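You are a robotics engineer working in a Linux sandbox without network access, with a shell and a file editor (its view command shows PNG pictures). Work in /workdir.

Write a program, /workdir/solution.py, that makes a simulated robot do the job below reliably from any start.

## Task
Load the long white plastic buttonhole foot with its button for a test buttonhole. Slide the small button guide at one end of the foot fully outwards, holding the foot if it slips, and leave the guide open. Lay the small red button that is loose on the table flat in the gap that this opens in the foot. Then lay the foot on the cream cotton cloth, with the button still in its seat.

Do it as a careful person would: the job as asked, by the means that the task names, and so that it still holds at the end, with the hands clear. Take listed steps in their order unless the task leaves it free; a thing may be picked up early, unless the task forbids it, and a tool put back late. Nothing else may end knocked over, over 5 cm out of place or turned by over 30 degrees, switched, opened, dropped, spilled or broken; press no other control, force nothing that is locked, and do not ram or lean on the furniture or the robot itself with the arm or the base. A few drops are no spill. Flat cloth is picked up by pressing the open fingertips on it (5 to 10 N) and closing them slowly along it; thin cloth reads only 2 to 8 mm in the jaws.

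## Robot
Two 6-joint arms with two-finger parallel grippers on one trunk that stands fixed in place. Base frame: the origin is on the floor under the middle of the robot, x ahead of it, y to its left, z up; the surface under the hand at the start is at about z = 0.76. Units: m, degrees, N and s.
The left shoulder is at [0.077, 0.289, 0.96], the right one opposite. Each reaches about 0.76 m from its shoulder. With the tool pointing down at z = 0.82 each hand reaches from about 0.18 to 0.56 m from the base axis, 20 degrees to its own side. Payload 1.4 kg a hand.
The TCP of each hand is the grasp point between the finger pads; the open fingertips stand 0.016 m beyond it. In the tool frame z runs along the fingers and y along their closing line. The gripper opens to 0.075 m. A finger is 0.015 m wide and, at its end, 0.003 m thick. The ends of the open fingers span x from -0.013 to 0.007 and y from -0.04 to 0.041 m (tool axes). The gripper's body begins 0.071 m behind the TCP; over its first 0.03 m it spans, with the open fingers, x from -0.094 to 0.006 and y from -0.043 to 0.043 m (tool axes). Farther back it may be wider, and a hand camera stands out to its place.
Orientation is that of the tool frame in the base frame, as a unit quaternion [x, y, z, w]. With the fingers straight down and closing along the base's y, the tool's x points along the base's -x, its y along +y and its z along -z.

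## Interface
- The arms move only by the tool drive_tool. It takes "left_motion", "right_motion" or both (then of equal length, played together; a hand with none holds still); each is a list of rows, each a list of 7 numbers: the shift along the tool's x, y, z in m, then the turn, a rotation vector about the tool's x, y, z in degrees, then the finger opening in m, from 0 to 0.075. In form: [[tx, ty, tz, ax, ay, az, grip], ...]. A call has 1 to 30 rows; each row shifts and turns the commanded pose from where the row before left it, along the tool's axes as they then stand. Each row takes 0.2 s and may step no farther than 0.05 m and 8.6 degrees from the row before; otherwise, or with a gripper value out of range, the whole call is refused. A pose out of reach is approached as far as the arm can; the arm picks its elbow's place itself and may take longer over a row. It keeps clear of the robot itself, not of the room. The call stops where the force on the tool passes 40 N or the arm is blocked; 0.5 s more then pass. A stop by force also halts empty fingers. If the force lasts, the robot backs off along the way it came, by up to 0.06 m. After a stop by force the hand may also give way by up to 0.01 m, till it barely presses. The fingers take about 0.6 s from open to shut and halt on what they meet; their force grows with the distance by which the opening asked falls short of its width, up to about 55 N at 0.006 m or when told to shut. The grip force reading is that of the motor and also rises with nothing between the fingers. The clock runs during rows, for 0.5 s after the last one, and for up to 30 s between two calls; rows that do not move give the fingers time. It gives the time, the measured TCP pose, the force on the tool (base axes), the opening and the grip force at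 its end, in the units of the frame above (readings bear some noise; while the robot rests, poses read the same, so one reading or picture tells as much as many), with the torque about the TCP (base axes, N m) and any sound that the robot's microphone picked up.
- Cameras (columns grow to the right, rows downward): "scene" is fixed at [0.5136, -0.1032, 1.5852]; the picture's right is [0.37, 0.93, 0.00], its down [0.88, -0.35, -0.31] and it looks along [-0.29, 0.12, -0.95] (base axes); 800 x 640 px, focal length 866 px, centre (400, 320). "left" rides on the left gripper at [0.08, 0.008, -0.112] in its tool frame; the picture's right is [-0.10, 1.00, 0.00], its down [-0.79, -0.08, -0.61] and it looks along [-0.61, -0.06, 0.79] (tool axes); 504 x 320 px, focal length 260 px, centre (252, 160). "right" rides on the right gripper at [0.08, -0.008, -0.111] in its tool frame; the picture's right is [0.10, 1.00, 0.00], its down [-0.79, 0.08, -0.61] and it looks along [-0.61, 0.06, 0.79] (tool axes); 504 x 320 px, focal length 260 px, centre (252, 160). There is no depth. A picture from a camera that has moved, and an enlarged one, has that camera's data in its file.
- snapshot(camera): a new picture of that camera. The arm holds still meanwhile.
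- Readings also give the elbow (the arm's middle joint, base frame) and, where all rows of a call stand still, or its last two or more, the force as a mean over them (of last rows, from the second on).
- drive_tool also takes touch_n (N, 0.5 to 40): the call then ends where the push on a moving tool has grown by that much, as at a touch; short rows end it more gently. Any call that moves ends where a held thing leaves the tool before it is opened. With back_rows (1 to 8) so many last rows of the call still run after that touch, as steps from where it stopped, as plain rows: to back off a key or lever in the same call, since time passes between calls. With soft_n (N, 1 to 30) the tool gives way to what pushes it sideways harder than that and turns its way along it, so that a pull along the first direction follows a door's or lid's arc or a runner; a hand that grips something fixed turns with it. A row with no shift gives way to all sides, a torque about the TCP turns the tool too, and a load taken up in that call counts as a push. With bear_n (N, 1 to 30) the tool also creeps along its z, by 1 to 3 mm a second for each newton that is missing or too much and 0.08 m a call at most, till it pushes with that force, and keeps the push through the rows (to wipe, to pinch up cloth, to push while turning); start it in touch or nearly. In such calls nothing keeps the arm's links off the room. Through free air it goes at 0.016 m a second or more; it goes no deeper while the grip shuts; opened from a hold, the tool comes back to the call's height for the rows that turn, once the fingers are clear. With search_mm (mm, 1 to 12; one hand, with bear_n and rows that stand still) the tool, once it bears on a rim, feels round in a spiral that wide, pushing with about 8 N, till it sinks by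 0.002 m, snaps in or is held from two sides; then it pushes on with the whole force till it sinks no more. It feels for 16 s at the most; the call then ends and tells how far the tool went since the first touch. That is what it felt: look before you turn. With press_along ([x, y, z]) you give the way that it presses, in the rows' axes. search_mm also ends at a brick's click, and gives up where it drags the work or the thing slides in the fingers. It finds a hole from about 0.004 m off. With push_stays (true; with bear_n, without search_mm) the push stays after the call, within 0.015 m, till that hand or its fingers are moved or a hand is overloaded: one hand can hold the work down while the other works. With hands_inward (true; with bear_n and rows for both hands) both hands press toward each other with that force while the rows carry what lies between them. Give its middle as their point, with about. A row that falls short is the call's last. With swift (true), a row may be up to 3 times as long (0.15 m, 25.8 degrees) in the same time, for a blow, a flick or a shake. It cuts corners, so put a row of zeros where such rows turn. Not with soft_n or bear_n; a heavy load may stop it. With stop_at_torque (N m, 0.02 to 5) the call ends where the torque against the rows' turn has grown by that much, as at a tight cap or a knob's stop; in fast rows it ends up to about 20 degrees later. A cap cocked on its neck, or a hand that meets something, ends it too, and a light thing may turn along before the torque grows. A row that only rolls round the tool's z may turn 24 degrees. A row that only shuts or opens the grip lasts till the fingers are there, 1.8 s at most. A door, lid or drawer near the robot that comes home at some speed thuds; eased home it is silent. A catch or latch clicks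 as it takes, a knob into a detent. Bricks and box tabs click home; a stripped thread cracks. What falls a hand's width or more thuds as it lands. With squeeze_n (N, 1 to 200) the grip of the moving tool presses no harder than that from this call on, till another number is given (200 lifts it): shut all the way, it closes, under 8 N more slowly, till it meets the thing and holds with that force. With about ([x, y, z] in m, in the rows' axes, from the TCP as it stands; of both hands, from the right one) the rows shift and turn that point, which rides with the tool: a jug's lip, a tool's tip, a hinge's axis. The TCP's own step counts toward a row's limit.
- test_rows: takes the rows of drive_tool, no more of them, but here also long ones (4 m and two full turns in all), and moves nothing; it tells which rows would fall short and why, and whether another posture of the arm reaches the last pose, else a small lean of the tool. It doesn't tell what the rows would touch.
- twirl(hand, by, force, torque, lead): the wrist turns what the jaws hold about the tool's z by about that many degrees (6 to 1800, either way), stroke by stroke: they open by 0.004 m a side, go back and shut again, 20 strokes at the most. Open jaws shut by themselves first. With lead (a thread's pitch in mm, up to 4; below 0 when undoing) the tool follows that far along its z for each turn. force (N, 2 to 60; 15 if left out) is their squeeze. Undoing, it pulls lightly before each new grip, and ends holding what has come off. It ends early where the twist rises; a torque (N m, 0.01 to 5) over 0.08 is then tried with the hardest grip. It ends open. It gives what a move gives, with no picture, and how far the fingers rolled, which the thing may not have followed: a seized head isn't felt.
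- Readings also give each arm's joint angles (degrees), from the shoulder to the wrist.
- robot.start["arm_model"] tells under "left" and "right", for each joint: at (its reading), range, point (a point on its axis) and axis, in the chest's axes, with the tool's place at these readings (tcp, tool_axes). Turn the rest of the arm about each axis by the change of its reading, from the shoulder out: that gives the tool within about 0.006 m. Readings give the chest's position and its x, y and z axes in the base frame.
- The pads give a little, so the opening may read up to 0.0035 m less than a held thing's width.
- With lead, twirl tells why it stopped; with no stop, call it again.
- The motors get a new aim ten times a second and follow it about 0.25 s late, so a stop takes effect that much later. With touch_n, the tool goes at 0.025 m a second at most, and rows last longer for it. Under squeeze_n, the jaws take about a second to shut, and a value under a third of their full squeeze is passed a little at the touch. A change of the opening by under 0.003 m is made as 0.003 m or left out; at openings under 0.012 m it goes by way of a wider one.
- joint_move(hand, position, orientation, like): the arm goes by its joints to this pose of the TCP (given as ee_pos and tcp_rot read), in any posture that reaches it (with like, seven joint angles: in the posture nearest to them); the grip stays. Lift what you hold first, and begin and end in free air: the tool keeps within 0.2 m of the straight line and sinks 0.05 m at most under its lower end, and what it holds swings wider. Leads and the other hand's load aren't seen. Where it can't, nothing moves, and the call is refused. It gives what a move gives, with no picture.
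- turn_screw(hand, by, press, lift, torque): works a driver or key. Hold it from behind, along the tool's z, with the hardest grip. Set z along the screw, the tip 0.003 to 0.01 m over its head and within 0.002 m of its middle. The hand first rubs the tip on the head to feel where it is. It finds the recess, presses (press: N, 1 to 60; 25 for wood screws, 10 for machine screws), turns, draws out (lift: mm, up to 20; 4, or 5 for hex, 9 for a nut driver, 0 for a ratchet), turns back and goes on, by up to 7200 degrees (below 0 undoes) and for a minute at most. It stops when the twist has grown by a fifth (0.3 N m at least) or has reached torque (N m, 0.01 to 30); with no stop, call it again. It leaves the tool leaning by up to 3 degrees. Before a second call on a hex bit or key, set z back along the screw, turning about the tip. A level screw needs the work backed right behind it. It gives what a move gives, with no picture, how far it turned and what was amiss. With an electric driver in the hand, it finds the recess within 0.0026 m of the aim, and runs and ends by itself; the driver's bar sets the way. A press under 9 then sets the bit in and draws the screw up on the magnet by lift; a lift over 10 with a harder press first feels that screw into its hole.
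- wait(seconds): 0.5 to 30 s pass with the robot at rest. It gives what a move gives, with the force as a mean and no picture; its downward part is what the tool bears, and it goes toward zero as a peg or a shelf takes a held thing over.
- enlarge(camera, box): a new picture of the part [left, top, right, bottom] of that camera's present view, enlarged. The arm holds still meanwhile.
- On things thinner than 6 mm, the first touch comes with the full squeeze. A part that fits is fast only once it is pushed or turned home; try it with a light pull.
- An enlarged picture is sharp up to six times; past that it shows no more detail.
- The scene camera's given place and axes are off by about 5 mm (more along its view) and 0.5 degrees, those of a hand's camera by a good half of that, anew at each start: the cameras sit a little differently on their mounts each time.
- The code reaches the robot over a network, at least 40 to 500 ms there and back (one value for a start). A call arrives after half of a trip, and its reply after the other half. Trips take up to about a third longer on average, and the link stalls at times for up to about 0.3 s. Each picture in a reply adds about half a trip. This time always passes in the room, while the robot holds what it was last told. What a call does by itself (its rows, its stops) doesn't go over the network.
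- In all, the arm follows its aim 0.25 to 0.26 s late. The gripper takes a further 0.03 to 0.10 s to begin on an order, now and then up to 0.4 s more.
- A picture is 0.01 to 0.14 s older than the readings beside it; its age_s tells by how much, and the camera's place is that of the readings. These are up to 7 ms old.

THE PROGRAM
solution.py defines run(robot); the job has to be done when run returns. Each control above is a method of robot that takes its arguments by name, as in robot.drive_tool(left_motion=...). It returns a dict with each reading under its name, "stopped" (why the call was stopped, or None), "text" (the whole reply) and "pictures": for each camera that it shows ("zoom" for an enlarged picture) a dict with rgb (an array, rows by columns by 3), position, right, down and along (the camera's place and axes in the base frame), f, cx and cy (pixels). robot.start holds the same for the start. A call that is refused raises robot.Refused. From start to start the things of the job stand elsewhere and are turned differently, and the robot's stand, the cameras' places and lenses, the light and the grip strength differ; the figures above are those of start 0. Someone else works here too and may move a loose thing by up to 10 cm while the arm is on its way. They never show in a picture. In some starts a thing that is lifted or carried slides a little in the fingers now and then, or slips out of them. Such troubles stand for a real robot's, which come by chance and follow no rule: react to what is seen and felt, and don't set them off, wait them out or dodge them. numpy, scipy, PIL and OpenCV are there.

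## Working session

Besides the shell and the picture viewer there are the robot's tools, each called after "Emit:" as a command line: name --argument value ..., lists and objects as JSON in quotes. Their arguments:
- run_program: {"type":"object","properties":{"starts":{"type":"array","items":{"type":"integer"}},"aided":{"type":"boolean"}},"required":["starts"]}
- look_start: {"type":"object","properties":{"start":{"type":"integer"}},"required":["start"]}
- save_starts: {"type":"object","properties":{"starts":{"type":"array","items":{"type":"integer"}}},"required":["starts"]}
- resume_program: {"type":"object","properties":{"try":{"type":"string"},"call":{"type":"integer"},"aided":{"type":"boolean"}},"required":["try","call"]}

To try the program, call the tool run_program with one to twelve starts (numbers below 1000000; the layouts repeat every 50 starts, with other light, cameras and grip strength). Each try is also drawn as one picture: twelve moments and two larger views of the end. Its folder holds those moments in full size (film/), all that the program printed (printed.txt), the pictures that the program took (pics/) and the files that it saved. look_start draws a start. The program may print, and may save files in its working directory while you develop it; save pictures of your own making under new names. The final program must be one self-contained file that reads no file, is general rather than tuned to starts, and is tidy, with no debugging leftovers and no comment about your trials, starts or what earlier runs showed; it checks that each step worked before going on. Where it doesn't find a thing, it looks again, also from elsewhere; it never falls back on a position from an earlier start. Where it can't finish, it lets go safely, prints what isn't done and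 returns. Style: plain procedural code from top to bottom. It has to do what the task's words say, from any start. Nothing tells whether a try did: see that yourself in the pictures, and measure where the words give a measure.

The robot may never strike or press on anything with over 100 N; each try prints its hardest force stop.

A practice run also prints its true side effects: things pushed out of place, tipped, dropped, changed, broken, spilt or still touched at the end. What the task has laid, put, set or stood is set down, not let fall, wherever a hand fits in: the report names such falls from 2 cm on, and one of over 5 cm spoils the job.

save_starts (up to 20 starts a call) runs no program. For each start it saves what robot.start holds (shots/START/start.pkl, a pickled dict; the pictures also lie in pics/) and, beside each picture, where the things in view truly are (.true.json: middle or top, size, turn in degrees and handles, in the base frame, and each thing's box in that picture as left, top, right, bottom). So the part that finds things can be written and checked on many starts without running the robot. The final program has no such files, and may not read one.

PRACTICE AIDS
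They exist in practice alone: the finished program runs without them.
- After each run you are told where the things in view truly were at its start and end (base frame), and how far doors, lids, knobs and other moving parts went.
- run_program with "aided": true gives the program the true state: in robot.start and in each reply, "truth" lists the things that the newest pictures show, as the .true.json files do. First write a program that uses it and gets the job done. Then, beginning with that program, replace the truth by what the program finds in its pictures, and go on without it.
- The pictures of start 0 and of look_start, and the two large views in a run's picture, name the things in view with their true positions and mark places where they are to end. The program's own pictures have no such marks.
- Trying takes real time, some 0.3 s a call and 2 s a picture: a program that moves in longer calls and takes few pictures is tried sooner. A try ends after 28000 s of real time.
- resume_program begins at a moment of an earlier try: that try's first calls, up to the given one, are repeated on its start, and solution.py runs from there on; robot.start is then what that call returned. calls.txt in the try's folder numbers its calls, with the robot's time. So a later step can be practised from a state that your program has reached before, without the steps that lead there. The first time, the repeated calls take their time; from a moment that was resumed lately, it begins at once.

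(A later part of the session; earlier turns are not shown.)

```bash
cd /workdir; cat src/70_steps.py src/80_run.py
```

```text
# ---------------------------------------------------------------- bringing a hand to things

def pose_cost(hand, tip, yaw, lean):
    """How awkward it is to work at a place in this way; infinite where it is out of reach."""
    room = min(leeway(hand, tip + UP * height, pointing_down(yaw, lean)) for height in (0, 0.02))
    if room < -2:
        return np.inf
    return (lean / DEG + 12 * np.exp(-room / 10) - 3 * np.cos(yaw - outward(hand, tip))
            + 3 * AWKWARD * (room < hand["margin"]))


def best_pose(hand, tip, yaws, most_lean):
    """The (cost, yaw, lean) of the least awkward way to work at a place."""
    return min(((pose_cost(hand, tip, yaw, lean), yaw, lean)
                for yaw in yaws for lean in np.arange(0, most_lean + 1, 5) * DEG), default=(np.inf, 0, 0))


def angle_between(axes, other):
    return np.linalg.norm(turn_of(axes.T @ other))


def travel(hand, tip, axes, grip=OPEN):
    """Take the empty hand to a pose by way of free air."""
    if np.linalg.norm((tip - hand["tip"])[:2]) > 0.04:
        rise(hand, 0.05)
        move(hand, [*tip[:2], max(tip[2], TABLE + hand["shift"][2] + 0.05)], axes, grip)
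    if (not is_near(hand, tip, 2 * MM, 2 * MM) or hand["grip"] != grip
            or angle_between(axes, true_axes(hand)) > 2 * DEG):
        move(hand, tip, axes, grip)


def watch(hand, place, height, ahead, turn_by=0.0, grip=OPEN):
    """Hold the hand over a place, so that it shows that many radians ahead of the fingers' line."""
    yaw = outward(hand, place) + turn_by
    for lean in np.arange(0, 46, 5) * DEG:
        axes = pointing_down(yaw, lean)
        tip = place + height * (UP - np.tan(lean + ahead) * heading(yaw))
        if leeway(hand, tip, axes) > hand["margin"] + 3:
            travel(hand, tip, axes, grip)
            return True
    return False


def calibrate(hand, cloth):
    """Find where the camera really sits, from the dark fingertips against the light cloth."""
    for offset in np.array([[0, 0, 0], [-25, 20, 0], [-25, -20, 0], [20, 0, 0]]) * MM:
        place = cloth["at"] + offset - 0.012 * heading(outward(hand, cloth["at"]))
        if hand["calibrated"] or not watch(hand, place, 0.035, 32 * DEG, grip=0.038):
            continue
        sightings = []
        for grip in (0.038, 0.016):
            set_grip(hand, grip)
            in_tool = placed(hand["lens"], np.zeros(3), np.eye(3), hand["mount"])
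            zoom = enlarge(hand["robot"], hand["name"], in_tool,
                           [[0.006, -0.036, 0], [0.006, 0.036, 0]], 8)
            pixels = fingertip_pixels(placed(zoom, np.zeros(3), np.eye(3), hand["mount"]), hand["gap"])
            sightings.append((zoom, hand["gap"], pixels))
        mount = all(pixels is not None for *_, pixels in sightings) and fit_mount(hand, sightings)
        if mount:
            hand["mount"], hand["calibrated"] = mount, True
    if not hand["calibrated"]:
        raise Setback(f"the {hand['name']} fingertips do not show against the cloth")


def look_at_foot(hand, foot, from_above=False):
    """The foot as this hand's camera shows it now.

    Seen whole from above, its lying level also tells the skew of the hand's readings.
    """
    picture, base = hand_picture(hand), turn(UP * hand["joints"][0])
    trust = base[:2, :2] @ hand["skew_trust"] @ base[:2, :2].T
    fits = [fit_foot(picture, image, foot, hand["tip"], 4 * trust, (1.5 * MM, 0.1 * MM))
            for image in foot_images(picture, foot["at"]) if not from_above]
    seen = best_fit(fits, 0.85, 0) or best_fit(fits + [search_foot(
        picture, foot["at"], foot["yaw"] + np.arange(-15, 16, 3) * DEG, [foot["slide"]], hand["tip"], trust)])
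    if seen is None:
        raise Setback("the foot is no longer where it was")
    if from_above:
        hand["skew"] = hand["skew"] - base.T @ seen["tilt"]
        hand["skew_trust"] = base[:2, :2].T @ seen["tilt_trust"] @ base[:2, :2]
    return dict(foot, at=seen["at"], yaw=seen["yaw"], frame_share=seen["frame_share"], guide_share=seen["guide_share"])


def find_foot(hand, scene):
    """Look at the foot from two sides; this also tells how the hand's readings are shifted."""
    calibrate(hand, scene["cloth"])
    foot = dict(scene["foot"], at=scene["foot"]["at"] + hand["shift"])
    looks = 0
    for turn_by in np.array([-40, 40, 0]) * DEG:
        if looks < 2 and watch(hand, on_foot(foot, [0.012, 0, 0]), 0.06, -10 * DEG, turn_by):
            foot, looks = look_at_foot(hand, foot, from_above=True), looks + 1
    if not looks:
        raise out_of_reach(hand, "the foot")
    shift = foot["at"] - scene["foot"]["at"]
    hand["shift"] = shift if np.linalg.norm(shift) < 0.03 else np.r_[hand["shift"][:2], shift[2]]
    return foot


def hover(hand, foot, spot, turn_by, lean, grip):
    """Bring the tip to a spot of the foot's frame by sight. Gives the foot as last seen."""
    for _ in range(5):
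        tip, axes = on_foot(foot, spot), pointing_down(foot["yaw"] + turn_by, lean)
        if leeway(hand, tip, axes) < -3:
            raise out_of_reach(hand, "the foot")
        if not is_near(hand, tip, 4 * MM, 4 * MM) or angle_between(axes, true_axes(hand)) > 2 * DEG:
            move(hand, tip, axes, grip, step=0.012)
        settle(hand, tip)
        foot = look_at_foot(hand, foot)
        axes = pointing_down(foot["yaw"] + turn_by, lean)
        if (is_near(hand, on_foot(foot, spot), 1.3 * MM, 2.5 * MM)
                and angle_between(axes, true_axes(hand)) < 3 * DEG):
            return foot
    raise Setback("the hand does not come to rest over the foot")


def touch_down(hand, tip, newtons):
    """Lower the tip to where it should touch, and press lightly till it sinks no more."""
    move(hand, tip - 1 * MM * UP, step=3 * MM)
    for _ in range(2):
        if hand["tip"][2] > tip[2] + 0.5 * MM:
            settle(hand, tip - 1 * MM * UP, tries=1)
    for _ in range(4):
        level = hand["tip"][2]
        press_down(hand, newtons)
        note("  sank", (level - hand["tip"][2]) * 1000)
        if level - hand["tip"][2] < 1 * MM:
            break


def stand_at(hand, foot, spot, turn_by, lean, grip, play):
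    """Set the fingertips down at a spot of the foot's frame, within some play. Gives where they stand."""
    spot = np.asarray(spot) + 6 * MM * np.sin(lean) * UP
    above = np.r_[spot[:2], 13.5 * MM + 6 * MM * np.sin(lean)]
    travel(hand, on_foot(foot, above + 0.017 * UP), pointing_down(foot["yaw"] + turn_by, lean), grip)
    foot = look_at_foot(hand, foot)
    for _ in range(4):
        foot = hover(hand, foot, above, turn_by, lean, grip)
        touch_down(hand, on_foot(foot, spot), 1.5)
        relax(hand)
        foot = look_at_foot(hand, foot)
        miss = in_foot(foot, hand["tip"]) - spot
        note("in gap" if grip == 0 else "straddle", miss * 1000)
        if (np.abs(miss[:2]) < play).all() and miss[2] < 3 * MM:
            return spot + miss * [1, 0, 0]
        move(hand, hand["tip"] + 12 * MM * UP, step=4 * MM)
    raise Setback("the fingertips do not get down at the foot")


def pinch(hand, width):
    """Close the fingers on a thing of about that width, and note where it was taken from."""
    set_grip(hand, 0.0, GENTLY)
    note_grip(hand)
    set_grip(hand, 0.0, FIRMLY)
    note_grip(hand)
    if not -4.5 * MM < hand["gap"] - width < 1.5 * MM:
        set_grip(hand, width + 0.015)
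        raise Setback("the fingers closed on nothing, or on the wrong thing")
    hand["taken_from"] = (hand["tip"], true_axes(hand))


def carry(hand, tip, axes):
    """Take what the hand holds to a pose, slowly, and check that it is still there."""
    gap = hand["gap"]
    move(hand, tip, axes, step=8 * MM, angle_step=4 * DEG)
    if hand["gap"] < gap - 3 * MM:
        raise Setback("what was held has slipped out of the fingers")


def release(hand):
    """Open the fingers gently from a thing that rests, and rise."""
    gap, hand["taken_from"] = hand["gap"], None
    lift_off(hand)
    for more in (3 * MM, 6 * MM, 9 * MM):
        set_grip(hand, gap + more, GENTLY)
    set_grip(hand, gap + 12 * MM)
    rise(hand, 0.03, step=5 * MM)


def let_go(hand):
    """Put back whatever the hand still holds, and rise."""
    if hand["taken_from"] and hand["gap"] > 8 * MM:
        tip, axes = hand["taken_from"]
        rise(hand, CARRY_HEIGHT, step=4 * MM)
        carry(hand, tip + CARRY_HEIGHT * UP, axes)
        touch_down(hand, tip, 1.5)
        release(hand)
    hand["taken_from"] = None
    rise(hand, 0.03, step=8 * MM)


# ---------------------------------------------------------------- opening the guide

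def gap_middle(foot):
    return np.array([JAW_X + (SHUT_GAP + foot["slide"]) / 2, 0, SEAT[2]])


def opening_pose(hand, foot):
    yaws = foot["yaw"] + np.array([90, -90]) * DEG
    return best_pose(hand, on_foot(foot, gap_middle(foot)), yaws, 15)


def open_guide(hand, scene):
    """Spread the fingertips in the gap: one holds the fixed jaw, the other slides the guide out."""
    foot = find_foot(hand, scene)
    cost, yaw, lean = opening_pose(hand, foot)
    if cost == np.inf:
        raise out_of_reach(hand, "the guide")
    spot = gap_middle(foot) + (foot["button"] is not None) * BUTTON_HEIGHT * UP
    stand_at(hand, foot, spot, yaw - foot["yaw"], lean, 0.0, 3 * MM)
    for grip in (0.008, 0.013, 0.017, 0.021, 0.024):
        set_grip(hand, grip)
        note_grip(hand)
    set_grip(hand, 0.014)
    rise(hand, 0.03, step=5 * MM)


# ---------------------------------------------------------------- seating the button

def lies_on(foot, button):
    """Whether the foot bears a stray button; in the window between its rails, the table does."""
    x, y, _ = in_foot(foot, button)
    return FOOT_ENDS[0, 0] < x < FOOT_ENDS[1, 0] and abs(x) > 13 * MM and abs(y) < 6.5 * MM


def picking_pose(hand, foot, button):
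    """The best of the poses in which open fingers come down round the button clear of the foot."""
    if lies_on(foot, button):
        return best_pose(hand, button, foot["yaw"] + np.array([90, -90]) * DEG, 20)
    fingers = np.array(list(itertools.product((-7, 0, 12), (-21, -13, 0, 13, 21), [0]))) * MM
    yaws = [yaw for yaw in foot["yaw"] + np.arange(0, 360, 15) * DEG
            if distance_from(foot, button + fingers @ turn(UP * yaw).T).min() > 5 * MM]
    return best_pose(hand, button, yaws, 30)


def seating_pose(hand, foot):
    return best_pose(hand, on_foot(foot, SEAT), [foot["yaw"], foot["yaw"] + np.pi], 25)


def look_at_button(hand, guess, doubt):
    button = fit_button(hand_picture(hand, [guess]), guess, doubt)
    if button is None:
        raise Setback("the button is no longer where it was")
    return button


def pick_button(hand, foot, guess):
    """Pinch the button by its rim. Gives the middle of its underside in the tool's frame."""
    cost, yaw, lean = picking_pose(hand, foot, guess)
    if cost == np.inf:
        raise out_of_reach(hand, "the button")
    axes = pointing_down(yaw, lean)
    travel(hand, guess + 0.03 * UP + 0.02 * heading(yaw), axes, 0.034)
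    button = fit_button(hand_picture(hand), guess, 2 * MM)
    if button is None or np.linalg.norm(button - guess) > 0.03:
        raise Setback("the button is no longer where it was")
    # A leaning fingertip is lowest at its rear corner, so that corner has to meet the rim.
    offset = min(lean / (15 * DEG), 1) * 3 * MM * heading(yaw) + 6 * MM * np.sin(lean) * UP
    for _ in range(5):
        above = button + offset + 10 * MM * UP
        move(hand, above, axes, step=0.01)
        settle(hand, above, 1 * MM, 2.5 * MM)
        button = look_at_button(hand, button, 1.5 * MM)
        if not is_near(hand, button + offset + 10 * MM * UP, 2.5 * MM, 5 * MM):
            continue
        touch_down(hand, button + offset, 3)
        button = look_at_button(hand, np.r_[button[:2], hand["tip"][2] - offset[2]], 0.3 * MM)
        miss = turn(-UP * yaw) @ (hand["tip"] - button - offset)
        note("at button", miss * 1000)
        if (np.abs(miss[:2]) < [2.5 * MM, 5 * MM]).all():
            break
        move(hand, hand["tip"] + 10 * MM * UP, step=4 * MM)
    else:
        raise Setback("the fingertips do not get round the button")
    pinch(hand, 2 * BUTTON_RADIUS)
    return true_axes(hand).T @ (button - hand["tip"]) * [1, 0, 1]


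def pick_off_foot(hand, foot, spot):
    """Pinch a button that has fallen onto the foot, at that spot of the foot's frame."""
    cost, yaw, lean = picking_pose(hand, foot, on_foot(foot, spot))
    if cost == np.inf:
        raise out_of_reach(hand, "the button")
    stand_at(hand, foot, [*spot[:2], SEAT[2] + 2 * MM], yaw - foot["yaw"], lean, 0.026, 3 * MM)
    pinch(hand, 2 * BUTTON_RADIUS)
    return np.zeros(3)


def held_button(hand, under):
    """Where the held button's underside is now in the tool's frame, as far as it can be seen."""
    if hand["gap"] < 9 * MM:
        raise Setback("the button has slipped out of the fingers")
    axes = true_axes(hand)
    guess = hand["tip"] + axes @ under
    button = fit_button(hand_picture(hand, [guess]), guess, 0.2 * MM)
    note("held", None if button is None else axes.T @ (button - hand["tip"]) * 1000, hand["gap"])
    if button is None or np.linalg.norm(button - guess) > 8 * MM:
        return under
    return np.array([axes[:, 0] @ (button - hand["tip"]), 0, under[2]])


def seat_button(hand, scene):
    """Take the loose button to the open gap and set it down there."""
    foot = find_foot(hand, scene)
    cost, yaw, lean = seating_pose(hand, foot)
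    if cost == np.inf:
        raise out_of_reach(hand, "the seat")
    turn_by = yaw - foot["yaw"]
    if lies_on(scene["foot"], scene["button"]):
        under = pick_off_foot(hand, foot, in_foot(scene["foot"], scene["button"]))
    else:
        under = pick_button(hand, foot, scene["button"] + hand["shift"])
    move(hand, hand["tip"] + CARRY_HEIGHT * UP, step=4 * MM)
    for aside in (np.clip(in_foot(foot, hand["tip"])[1], -0.03, 0.03), 0):
        carry(hand, on_foot(foot, [SEAT[0], aside, CARRY_HEIGHT]), pointing_down(yaw, lean))
    foot = look_at_foot(hand, foot)
    seat = SEAT + BUTTON_RADIUS * np.sin(lean) * UP / 2
    for _ in range(5):
        under = held_button(hand, under)
        spot = seat - pointing_down(turn_by, lean) @ under
        foot = hover(hand, foot, spot + 11 * MM * UP, turn_by, lean, 0.0)
        touch_down(hand, on_foot(foot, spot), 1.5)
        foot, under = look_at_foot(hand, foot), held_button(hand, under)
        miss = in_foot(foot, hand["tip"] + true_axes(hand) @ under) - seat
        note("at seat", miss * 1000)
        if (np.abs(miss[:2]) < [3.5 * MM, 2 * MM]).all() and miss[2] < 3.5 * MM:
            return release(hand)
        move(hand, hand["tip"] + 11 * MM * UP, step=4 * MM)
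    raise Setback("the button does not get into its seat")


def centre_button(hand, scene):
    """Nudge a button that overhangs its seat back to the middle by closing the fingers round it."""
    foot = find_foot(hand, scene)
    cost, yaw, lean = seating_pose(hand, foot)
    if cost == np.inf:
        raise out_of_reach(hand, "the seat")
    along = np.clip(foot["button"][0], SEAT[0] - 2 * MM, SEAT[0] + 2 * MM)
    stand_at(hand, foot, [along, 0, 0], yaw - foot["yaw"], lean, 0.042, [4 * MM, 2.5 * MM])
    for grip in np.arange(0.038, 0.016, -0.003):
        set_grip(hand, grip, GENTLY)
    release(hand)


# ---------------------------------------------------------------- carrying the foot

def free_holds(scene):
    """The places on the rails where the fingers meet neither a tab nor the loose button."""
    holds = HOLDS if scene["foot"]["slide"] > 13 * MM else HOLDS[:2]
    if scene["button"] is None:
        return holds
    x, y, _ = in_foot(scene["foot"], scene["button"])
    apart = np.maximum(np.abs(holds - x), abs(y) - 0.012)
    return holds[apart >= min(0.022, apart.max())]


def carrying_pose(hand, foot, holds, goals):
    """The (cost, lean, hold on the rails, turn of the hand, index of the goal) that suit best."""
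    options = [(np.inf, 0, 0, 0, 0)]
    for lean, hold, turn_by in itertools.product(np.arange(0, 36, 5) * DEG, holds, (0, np.pi)):
        def cost_at(pose):
            return pose_cost(hand, on_foot(pose, [hold, 0, 0]), pose["yaw"] + turn_by, lean) / 2

        taking = cost_at(foot) + 100 * abs(hold - FOOT_MIDDLE)
        if taking < min(options)[0]:
            options += [(taking + cost_at(goal) + goal["cost"] + 2 * abs(wrap(goal["yaw"] - foot["yaw"])),
                         lean, hold, turn_by, index) for index, goal in enumerate(goals)]
    return min(options)


def carry_foot(hand, scene, goals):
    """Grip the foot across its rails, carry it low and level, and set it down at one of the goals."""
    foot = find_foot(hand, scene)
    goals = [shifted(hand, goal) for goal in goals]
    cost, lean, hold, turn_by, index = carrying_pose(hand, foot, free_holds(scene), goals)
    if cost == np.inf:
        raise out_of_reach(hand, "the foot's goal")
    note("carry", lean / DEG, hold, turn_by, index)
    # Upright fingers widen toward the front, so they stand a little back to clear the tabs.
    hold -= np.cos(turn_by) * 3.8 * MM * (1 - lean / (20 * DEG))
    spot = stand_at(hand, foot, [hold, 0, 0], turn_by, lean, 0.034, [4 * MM, 2.5 * MM])
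    pinch(hand, FOOT_WIDTH)
    goal, axes = goals[index], true_axes(hand)
    axes = turn(UP * (goal["yaw"] + turn_by - yaw_of(axes))) @ axes
    move(hand, hand["tip"] + CARRY_HEIGHT * UP, step=3 * MM)
    note_look(hand)
    # The foot lands on its way toward its toe, so that any drag on the guide keeps it open.
    carry(hand, on_foot(goal, spot + [10 * MM, 0, CARRY_HEIGHT]), axes)
    note_look(hand)
    touch_down(hand, on_foot(goal, spot), 1.5)
    note_look(hand)
    release(hand)
    note_look(hand)


def cloth_goals(scene):
    """Places for the open foot on the cloth: best with cloth to spare and the seat in the camera's view."""
    cloth, goals = scene["cloth"], []
    for angle in np.arange(0, 360, 10) * DEG:
        along = np.abs(heading(angle)[:2])
        spare = (CLOTH_SIZE - np.ptp(FOOT_ENDS) * along - FOOT_WIDTH * along[::-1]).min() / 2
        goal = {"at": cloth["at"] - FOOT_MIDDLE * heading(cloth["yaw"] + angle), "yaw": cloth["yaw"] + angle}
        if spare > 2 * MM:
            unseen = not shows_seat(scene["picture"], goal, 0.03)
            goals.append(dict(goal, cost=12 * unseen + 2 * (12 - spare / MM)))
    return goals


def bare_places(scene):
    """Places for the foot on the bare table before the robot, costed by how far off they are."""
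    foot, (points, clutter) = scene["foot"], cluttered(scene["picture"])
    taken = points[clutter & (distance_from(foot, points) > 8 * MM) | is_over_cloth(scene["cloth"], points, 0)]
    if scene["button"] is not None:
        taken = np.vstack([taken, scene["button"]])
    places = [dict(foot, at=np.array([x, y, TABLE]), yaw=yaw) for x, y, yaw in itertools.product(
        (0.32, 0.35, 0.38), np.arange(-0.1, 0.21, 0.05), np.arange(0, 360, 30) * DEG)]
    return [dict(place, cost=50 * np.linalg.norm(place["at"] - foot["at"]))
            for place in places if distance_from(place, taken).min() > 0.025]


# ---------------------------------------------------------------- the job

def shifted(hand, thing):
    """A thing that the scene camera has seen, at the place where this hand's readings have it."""
    return dict(thing, at=thing["at"] + hand["shift"])


def is_open(foot):
    return foot["slide"] >= TRAVEL


def is_loaded(foot, play):
    """Whether the button lies in the gap, no farther than play to one side."""
    return foot["button"] is not None and abs(foot["button"][1]) < play


def loading_cost(hand, scene):
    """How awkward the next step of loading the foot is for this hand."""
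    foot = shifted(hand, scene["foot"])
    if not is_open(foot):
        return opening_pose(hand, foot)[0] - 4 * hand["calibrated"]
    if foot["button"] is not None:
        return seating_pose(hand, foot)[0] - 4 * hand["calibrated"]
    return (picking_pose(hand, foot, scene["button"] + hand["shift"])[0]
            + seating_pose(hand, foot)[0] / 2 - 4 * hand["calibrated"])


def move_foot(hands, scene, goals):
    costs = [carrying_pose(hand, shifted(hand, scene["foot"]), free_holds(scene),
                           [shifted(hand, goal) for goal in goals])[0] - 4 * hand["calibrated"]
             for hand in hands]
    if min(costs) == np.inf:
        raise Setback("no hand reaches both the foot and its goal")
    carry_foot(hands[np.argmin(costs)], scene, goals)


def handier_places(hands, scene, to_beat):
    """The best of the bare places at which loading the foot costs less than it does here."""
    places = []
    for place in bare_places(scene):
        cost = min(loading_cost(hand, dict(scene, foot=place)) for hand in hands)
        if cost < to_beat:
            places.append(dict(place, cost=place["cost"] + cost))
    return sorted(places, key=lambda place: place["cost"])[:12]


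def load_foot(hands, scene):
    """Take the next step toward an open guide with the button in its seat.

    A foot that lies out of easy reach, or against the button, is first put somewhere handier.
    """
    foot, hand = scene["foot"], min(hands, key=lambda hand: loading_cost(hand, scene))
    cost = loading_cost(hand, scene)
    if cost > AWKWARD and (places := handier_places(hands, scene, cost - AWKWARD)):
        move_foot(hands, scene, places)
    elif cost == np.inf:
        raise Setback("no hand reaches both the button and the foot")
    elif not is_open(foot):
        open_guide(hand, scene)
    elif foot["button"] is None:
        seat_button(hand, scene)
    else:
        centre_button(hand, scene)


def run(robot):
    hands = [new_hand(robot, name) for name in SIDE]
    undone, laid, slide_doubt = STEPS, False, 1.5 * MM
    for rounds_left in range(ROUNDS, -2, -1):
        try:
            for hand in hands:
                let_go(hand)
                park(hand)
            scene = survey(robot, hands)
            note_scene(scene)
            foot = scene["foot"]
            # A guide that still looks a little short after being pushed again stands at its stop.
            if foot["slide"] > TRAVEL - slide_doubt:
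                foot["slide"] = TRAVEL
            elif foot["slide"] > TRAVEL - 3 * MM:
                slide_doubt += 0.4 * MM
            laid = (laid and is_open(foot) and foot["button"] is not None
                    and is_over_cloth(scene["cloth"], on_foot(foot, FOOT_ENDS), -5 * MM).all())
            loaded = is_loaded(foot, (4 if laid else 2.8) * MM)
            undone = [step for step, done in zip(STEPS, (is_open(foot), loaded, laid)) if not done]
            if not undone or rounds_left <= 0:
                break
            if is_open(foot) and loaded:
                move_foot(hands, scene, cloth_goals(scene))
                laid = True
            else:
                load_foot(hands, scene)
        except (Setback, robot.Refused, ValueError) as trouble:
            print("Setback:", trouble)
    print("Not done: " + "; ".join(undone) if undone else "Done.")
```

```bash
cd /workdir; cat src/30_see.py src/40_close.py
```

```text
# ---------------------------------------------------------------- pictures

def camera_axes(picture):
    return np.column_stack([picture["right"], picture["down"], picture["along"]])


def project(picture, points):
    local = (np.asarray(points) - picture["position"]) @ camera_axes(picture)
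    depth = np.maximum(local[..., 2:], 1e-3)
    return picture["f"] * local[..., :2] / depth + [picture["cx"], picture["cy"]]


def in_frame(picture, pixels, border=0):
    height, width = picture["rgb"].shape[:2]
    return ((pixels > border) & (pixels < [width - border, height - border])).all(-1)


def is_visible(picture, pixels, border):
    """Which pixels lie in the picture and are not marked as hidden."""
    visible = in_frame(picture, pixels, border)
    if "hidden" in picture:
        visible &= map_coordinates(picture["hidden"], pixels.T[::-1], order=0, mode="nearest").T == 0
    return visible


def top_view(picture, image, centre, half, cell):
    """The image as seen from straight above, round a point: values, validity, cell centres."""
    steps = np.arange(-round(half / cell), round(half / cell) + 1) * cell
    grid = centre + np.stack([*np.meshgrid(steps, steps), np.zeros((len(steps),) * 2)], -1)
    pixels = project(picture, grid)
    shrink = cell * picture["f"] / np.linalg.norm(centre - picture["position"])
    image = cv2.GaussianBlur(np.float32(image), (0, 0), max(0.4 * shrink, 0.3))
    view = cv2.remap(image, np.float32(pixels - 0.5), None, cv2.INTER_LINEAR)
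    return view, is_visible(picture, pixels, 1), grid


def stencil(rectangles, yaw, half, cell):
    """The share of each cell that is covered by rectangles (x from, to, y from, to)."""
    size, fine = 2 * round(half / cell) + 1, 4
    mask = np.zeros((size * fine, size * fine), np.uint8)
    for x0, x1, y0, y1 in rectangles:
        corners = np.array([[x0, y0], [x1, y0], [x1, y1], [x0, y1]]) @ turn(UP * yaw)[:2, :2].T
        pixels = (corners / cell + size / 2) * fine - 0.5
        cv2.fillConvexPoly(mask, np.int32(np.round(pixels * 16)), 1, shift=4)
    return cv2.resize(np.float32(mask), (size, size), interpolation=cv2.INTER_AREA)


def correlate(image, kernel):
    return cv2.filter2D(np.float32(image), -1, kernel, borderType=cv2.BORDER_CONSTANT)


def match_shape(view, valid, shape, around):
    """Normalised correlation of a shape, within its surround, over the valid cells."""
    seen = view * valid
    count = np.maximum(correlate(valid, around), 1)
    area, total = correlate(valid, shape), correlate(seen, around)
    shape_spread = correlate(valid, shape ** 2) - area ** 2 / count
    view_spread = correlate(seen ** 2, around) - total ** 2 / count
    score = (correlate(seen, shape) - area * total / count) / np.sqrt(
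        np.maximum(shape_spread, 1e-3) * (np.maximum(view_spread, 0) + 100 * count))
    return score * np.clip(area / (0.75 * shape.sum()), 0, 1)


def is_cream(rgb):
    red, green, blue = np.moveaxis(rgb + 1, -1, 0)
    return (blue < 1.03 * green) & (blue > 0.68 * green) & (red < 1.25 * green)


def find_cloth(picture):
    """The cream cloth's middle and heading, or None."""
    cell = 3 * MM
    view, valid, grid = top_view(picture, picture["rgb"], WORK_MIDDLE, WORK_HALF + 0.1, cell)
    cream = view[..., 1] * is_cream(view)
    inner = np.outer(CLOTH_SIZE, [-0.5, 0.5])
    outer = inner + [-0.018, 0.018]
    best = (0.0, None, 0.0)
    for yaw in np.arange(-90, 90, 3) * DEG:
        score = match_shape(cream, valid, stencil([inner.ravel()], yaw, 0.125, cell),
                            stencil([outer.ravel()], yaw, 0.125, cell))
        if score.max() > best[0]:
            best = (score.max(), grid.reshape(-1, 3)[score.argmax()], yaw)
    score, middle, yaw = best
    return {"at": middle, "yaw": yaw, "score": score} if score > 0.7 else None


def is_over_cloth(cloth, points, border):
    local = (np.asarray(points) - cloth["at"]) @ turn(UP * cloth["yaw"])
    return (np.abs(local[..., :2]) < CLOTH_SIZE / 2 - border).all(-1)


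def foot_images(picture, centre):
    """Images in which the white foot is brighter than its ground.

    The blue channel serves on the dark table; on the cloth, the blue beyond what its cream has.
    """
    _, green, blue = np.moveaxis(np.float32(picture["rgb"]), -1, 0)
    view, valid, _ = top_view(picture, picture["rgb"], centre, 0.07, 2 * MM)
    cream = view[valid & is_cream(view) & (view[..., 1] > 80)]
    if len(cream) <= 0.3 * valid.sum():
        return [blue]
    tint = np.percentile(cream[:, 2] / cream[:, 1], 35)
    return [blue, cv2.GaussianBlur(4 * (blue - tint * green) + 40, (0, 0), 0.7).clip(0, 255)]


def foot_boxes(slide):
    guide = np.array(GUIDE_BOXES) * MM + [slide, slide, 0, 0, 0, 0]
    return np.vstack([np.array(FRAME_BOXES) * MM, guide]).reshape(-1, 3, 2)


def match_foot(picture, image, centre, half, yaws, slides):
    """The best matches of the foot's plan, one for each yaw and slide: (score, place, yaw, slide)."""
    cell = 1.5 * MM
    view, valid, grid = top_view(picture, image, centre + 3 * MM * UP, half + 0.1, cell)
    disc = cv2.getStructuringElement(cv2.MORPH_ELLIPSE, (23, 23))
    ground = cv2.morphologyEx(np.float32(np.where(valid, view, 255)), cv2.MORPH_OPEN, disc)
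    view = np.clip((view - ground) * 200 / np.maximum(270 - ground, 60), 0, None)
    allowed = np.abs(grid - centre)[..., :2].max(-1) <= half
    found = []
    for yaw, slide in itertools.product(yaws, slides):
        shape = stencil(foot_boxes(slide)[:, :2].reshape(-1, 4), yaw, 0.1, cell)
        around = stencil([(-0.061, 0.096, -0.018, 0.02)], yaw, 0.1, cell)
        score = match_shape(view, valid, cv2.GaussianBlur(shape, (0, 0), 0.6), around) * allowed
        found.append((score.max(), grid.reshape(-1, 3)[score.argmax()] - 3 * MM * UP, yaw, slide))
    return sorted(found, key=lambda match: -match[0])


def red_mask(rgb):
    """Where the colour is the button's red, be it in the light or in the shade."""
    red, green, blue = np.moveaxis(cv2.GaussianBlur(np.float32(rgb), (0, 0), 0.8), -1, 0)
    return np.uint8((red > 1.7 * green + 8) & (blue < 1.25 * green + 10) & (green < 1.35 * blue + 8))


def red_spots(picture):
    """The places of red patches of a small button's size."""
    cell = 0.7 * MM
    view, valid, grid = top_view(picture, picture["rgb"], WORK_MIDDLE + 2 * MM * UP, WORK_HALF, cell)
    spots = []
    for contour in cv2.findContours(red_mask(view) * valid, cv2.RETR_EXTERNAL, cv2.CHAIN_APPROX_NONE)[0]:
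        (column, row), radius = cv2.minEnclosingCircle(contour)
        area = cv2.contourArea(cv2.convexHull(contour)) * cell ** 2
        if 0.7 < radius * cell / BUTTON_RADIUS < 1.25 and area > 1.3 * BUTTON_RADIUS ** 2:
            spots.append(grid[0, 0] + np.array([column, row, 0]) * cell - 2 * MM * UP)
    return spots


def cluttered(picture):
    """Points of the work area, and for each whether it shows anything but the bare table."""
    view, valid, grid = top_view(picture, picture["rgb"], WORK_MIDDLE, WORK_HALF + 0.04, 3 * MM)
    bare = cv2.medianBlur(np.uint8(np.where(valid[..., None], view, np.median(view[valid], 0))), 99)
    return grid[valid], (view - bare).max(-1)[valid] > 28


# ---------------------------------------------------------------- close looks

def enlarge(robot, camera, whole, points, border):
    """An enlarged picture round some points, as placed by a whole picture of that camera."""
    size = np.array(whole["rgb"].shape[1::-1])
    pixels = project(whole, points).clip(0, size)
    low, high = pixels.min(0) - border, pixels.max(0) + border
    span = np.round(size * np.clip(((high - low) / size).max(), 1 / 6, 1))
    corner = np.clip(np.round((low + high - span) / 2), 0, size - span)
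    box = [int(value) for value in (*corner, *(corner + span))]
    return dict(robot.enlarge(camera=camera, box=box)["pictures"]["zoom"])


def placed(picture, tip, axes, mount):
    """The picture with the camera's place that follows from a tool pose and a mount."""
    right, down, along = (axes @ mount[1]).T
    return dict(picture, position=tip + axes @ mount[0], right=right, down=down, along=along)


def rays(picture, pixels):
    flat = (np.asarray(pixels, float) - [picture["cx"], picture["cy"]]) / picture["f"]
    return np.concatenate([flat, np.ones_like(flat[..., :1])], -1) @ camera_axes(picture).T


def hand_picture(hand, points=None, border=36):
    """A new picture of the hand's camera, whole or enlarged, with the gripper marked as hidden."""
    robot, name, tip, axes = hand["robot"], hand["name"], hand["tip"], true_axes(hand)
    if points is None:
        picture = robot.snapshot(camera=name)["pictures"][name]
    else:
        picture = enlarge(robot, name, placed(hand["lens"], tip, axes, hand["mount"]), points, border)
    picture = placed(picture, tip, axes, hand["mount"])
    hidden = np.zeros(picture["rgb"].shape[:2], np.uint8)
    hidden[max(0, int(picture["cy"] + 0.3 * picture["f"])):] = 1
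    for side, hull in itertools.product((-1, 1), FINGER_HULLS):
        corners = (np.array(hull) * MM + [0, hand["gap"] / 2, 0]) * [1, side, 1]
        pixels = project(picture, tip + corners @ axes.T)
        cv2.fillConvexPoly(hidden, cv2.convexHull(np.int32(pixels)), 1)
    return dict(picture, hidden=hidden)


def fingertip_corner(picture, outline_pixels, gap, side):
    """Where a finger's outer edge meets its end, if that is on this outline; in the tool's frame."""
    ray = rays(picture, outline_pixels[in_frame(picture, outline_pixels, 2)])
    edge = picture["position"] + ray * (FINGER_CORNER[0] - picture["position"][0]) / ray[:, :1]
    out, along = side * edge[:, 1] - gap / 2 - FINGER_CORNER[1], edge[:, 2]
    near = (np.abs(out) < min(0.011, gap / 2 + 0.002)) & (np.abs(along) < 0.022)
    if near.sum() < 100:
        return None
    end = along[near].max()
    apex = out[near & (along > end - 0.5 * MM)].mean()
    flank = (out > apex) & (out < apex + 6 * MM) & (along < end - 4 * MM) & (along > end - 14 * MM)
    if flank.sum() < 50 or end > 0.018:
        return None
    line = np.polyfit(along[flank] - end, out[flank], 1)
    if np.std(np.polyval(line, along[flank] - end) - out[flank]) > 0.1 * MM:
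        return None
    return [FINGER_CORNER[0], side * (gap / 2 + FINGER_CORNER[1] + line[1]), end]


def fingertip_pixels(picture, gap):
    """Both fingertips' corners in a picture that is placed in the tool's frame, or None."""
    grey = cv2.GaussianBlur(cv2.resize(np.float32(picture["rgb"][..., 1]), None, fx=3, fy=3,
                                       interpolation=cv2.INTER_CUBIC), (0, 0), 1.5)
    dark = np.uint8(grey < (np.percentile(grey, 3) + np.percentile(grey, 65)) / 2)
    outlines = [(contour[:, 0] + 0.5) / 3
                for contour in cv2.findContours(dark, cv2.RETR_EXTERNAL, cv2.CHAIN_APPROX_NONE)[0]]
    corners = [corner for side in (-1, 1) for pixels in outlines
               if (corner := fingertip_corner(picture, pixels, gap, side))]
    return project(picture, corners) if len(corners) == 2 else None


def fit_mount(hand, sightings):
    """The camera's place on the hand from (picture, gap, fingertip corners), or None."""
    def mount(change):
        return hand["mount"][0] + change[:3] * MM, hand["mount"][1] @ turn(change[3:] * DEG)

    def misses(change):
        found = [change[:3] / 5, change[3:] / 0.4]
        for picture, gap, pixels in sightings:
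            corners = (FINGER_CORNER + [0, gap / 2, 0]) * [[1, -1, 1], [1, 1, 1]]
            in_tool = placed(picture, np.zeros(3), np.eye(3), mount(change))
            found.append((project(in_tool, corners) - pixels).ravel() / 0.3)
        return np.concatenate(found)

    result = least_squares(misses, np.zeros(6))
    return mount(result.x) if np.abs(result.fun).max() < 4 else None
```

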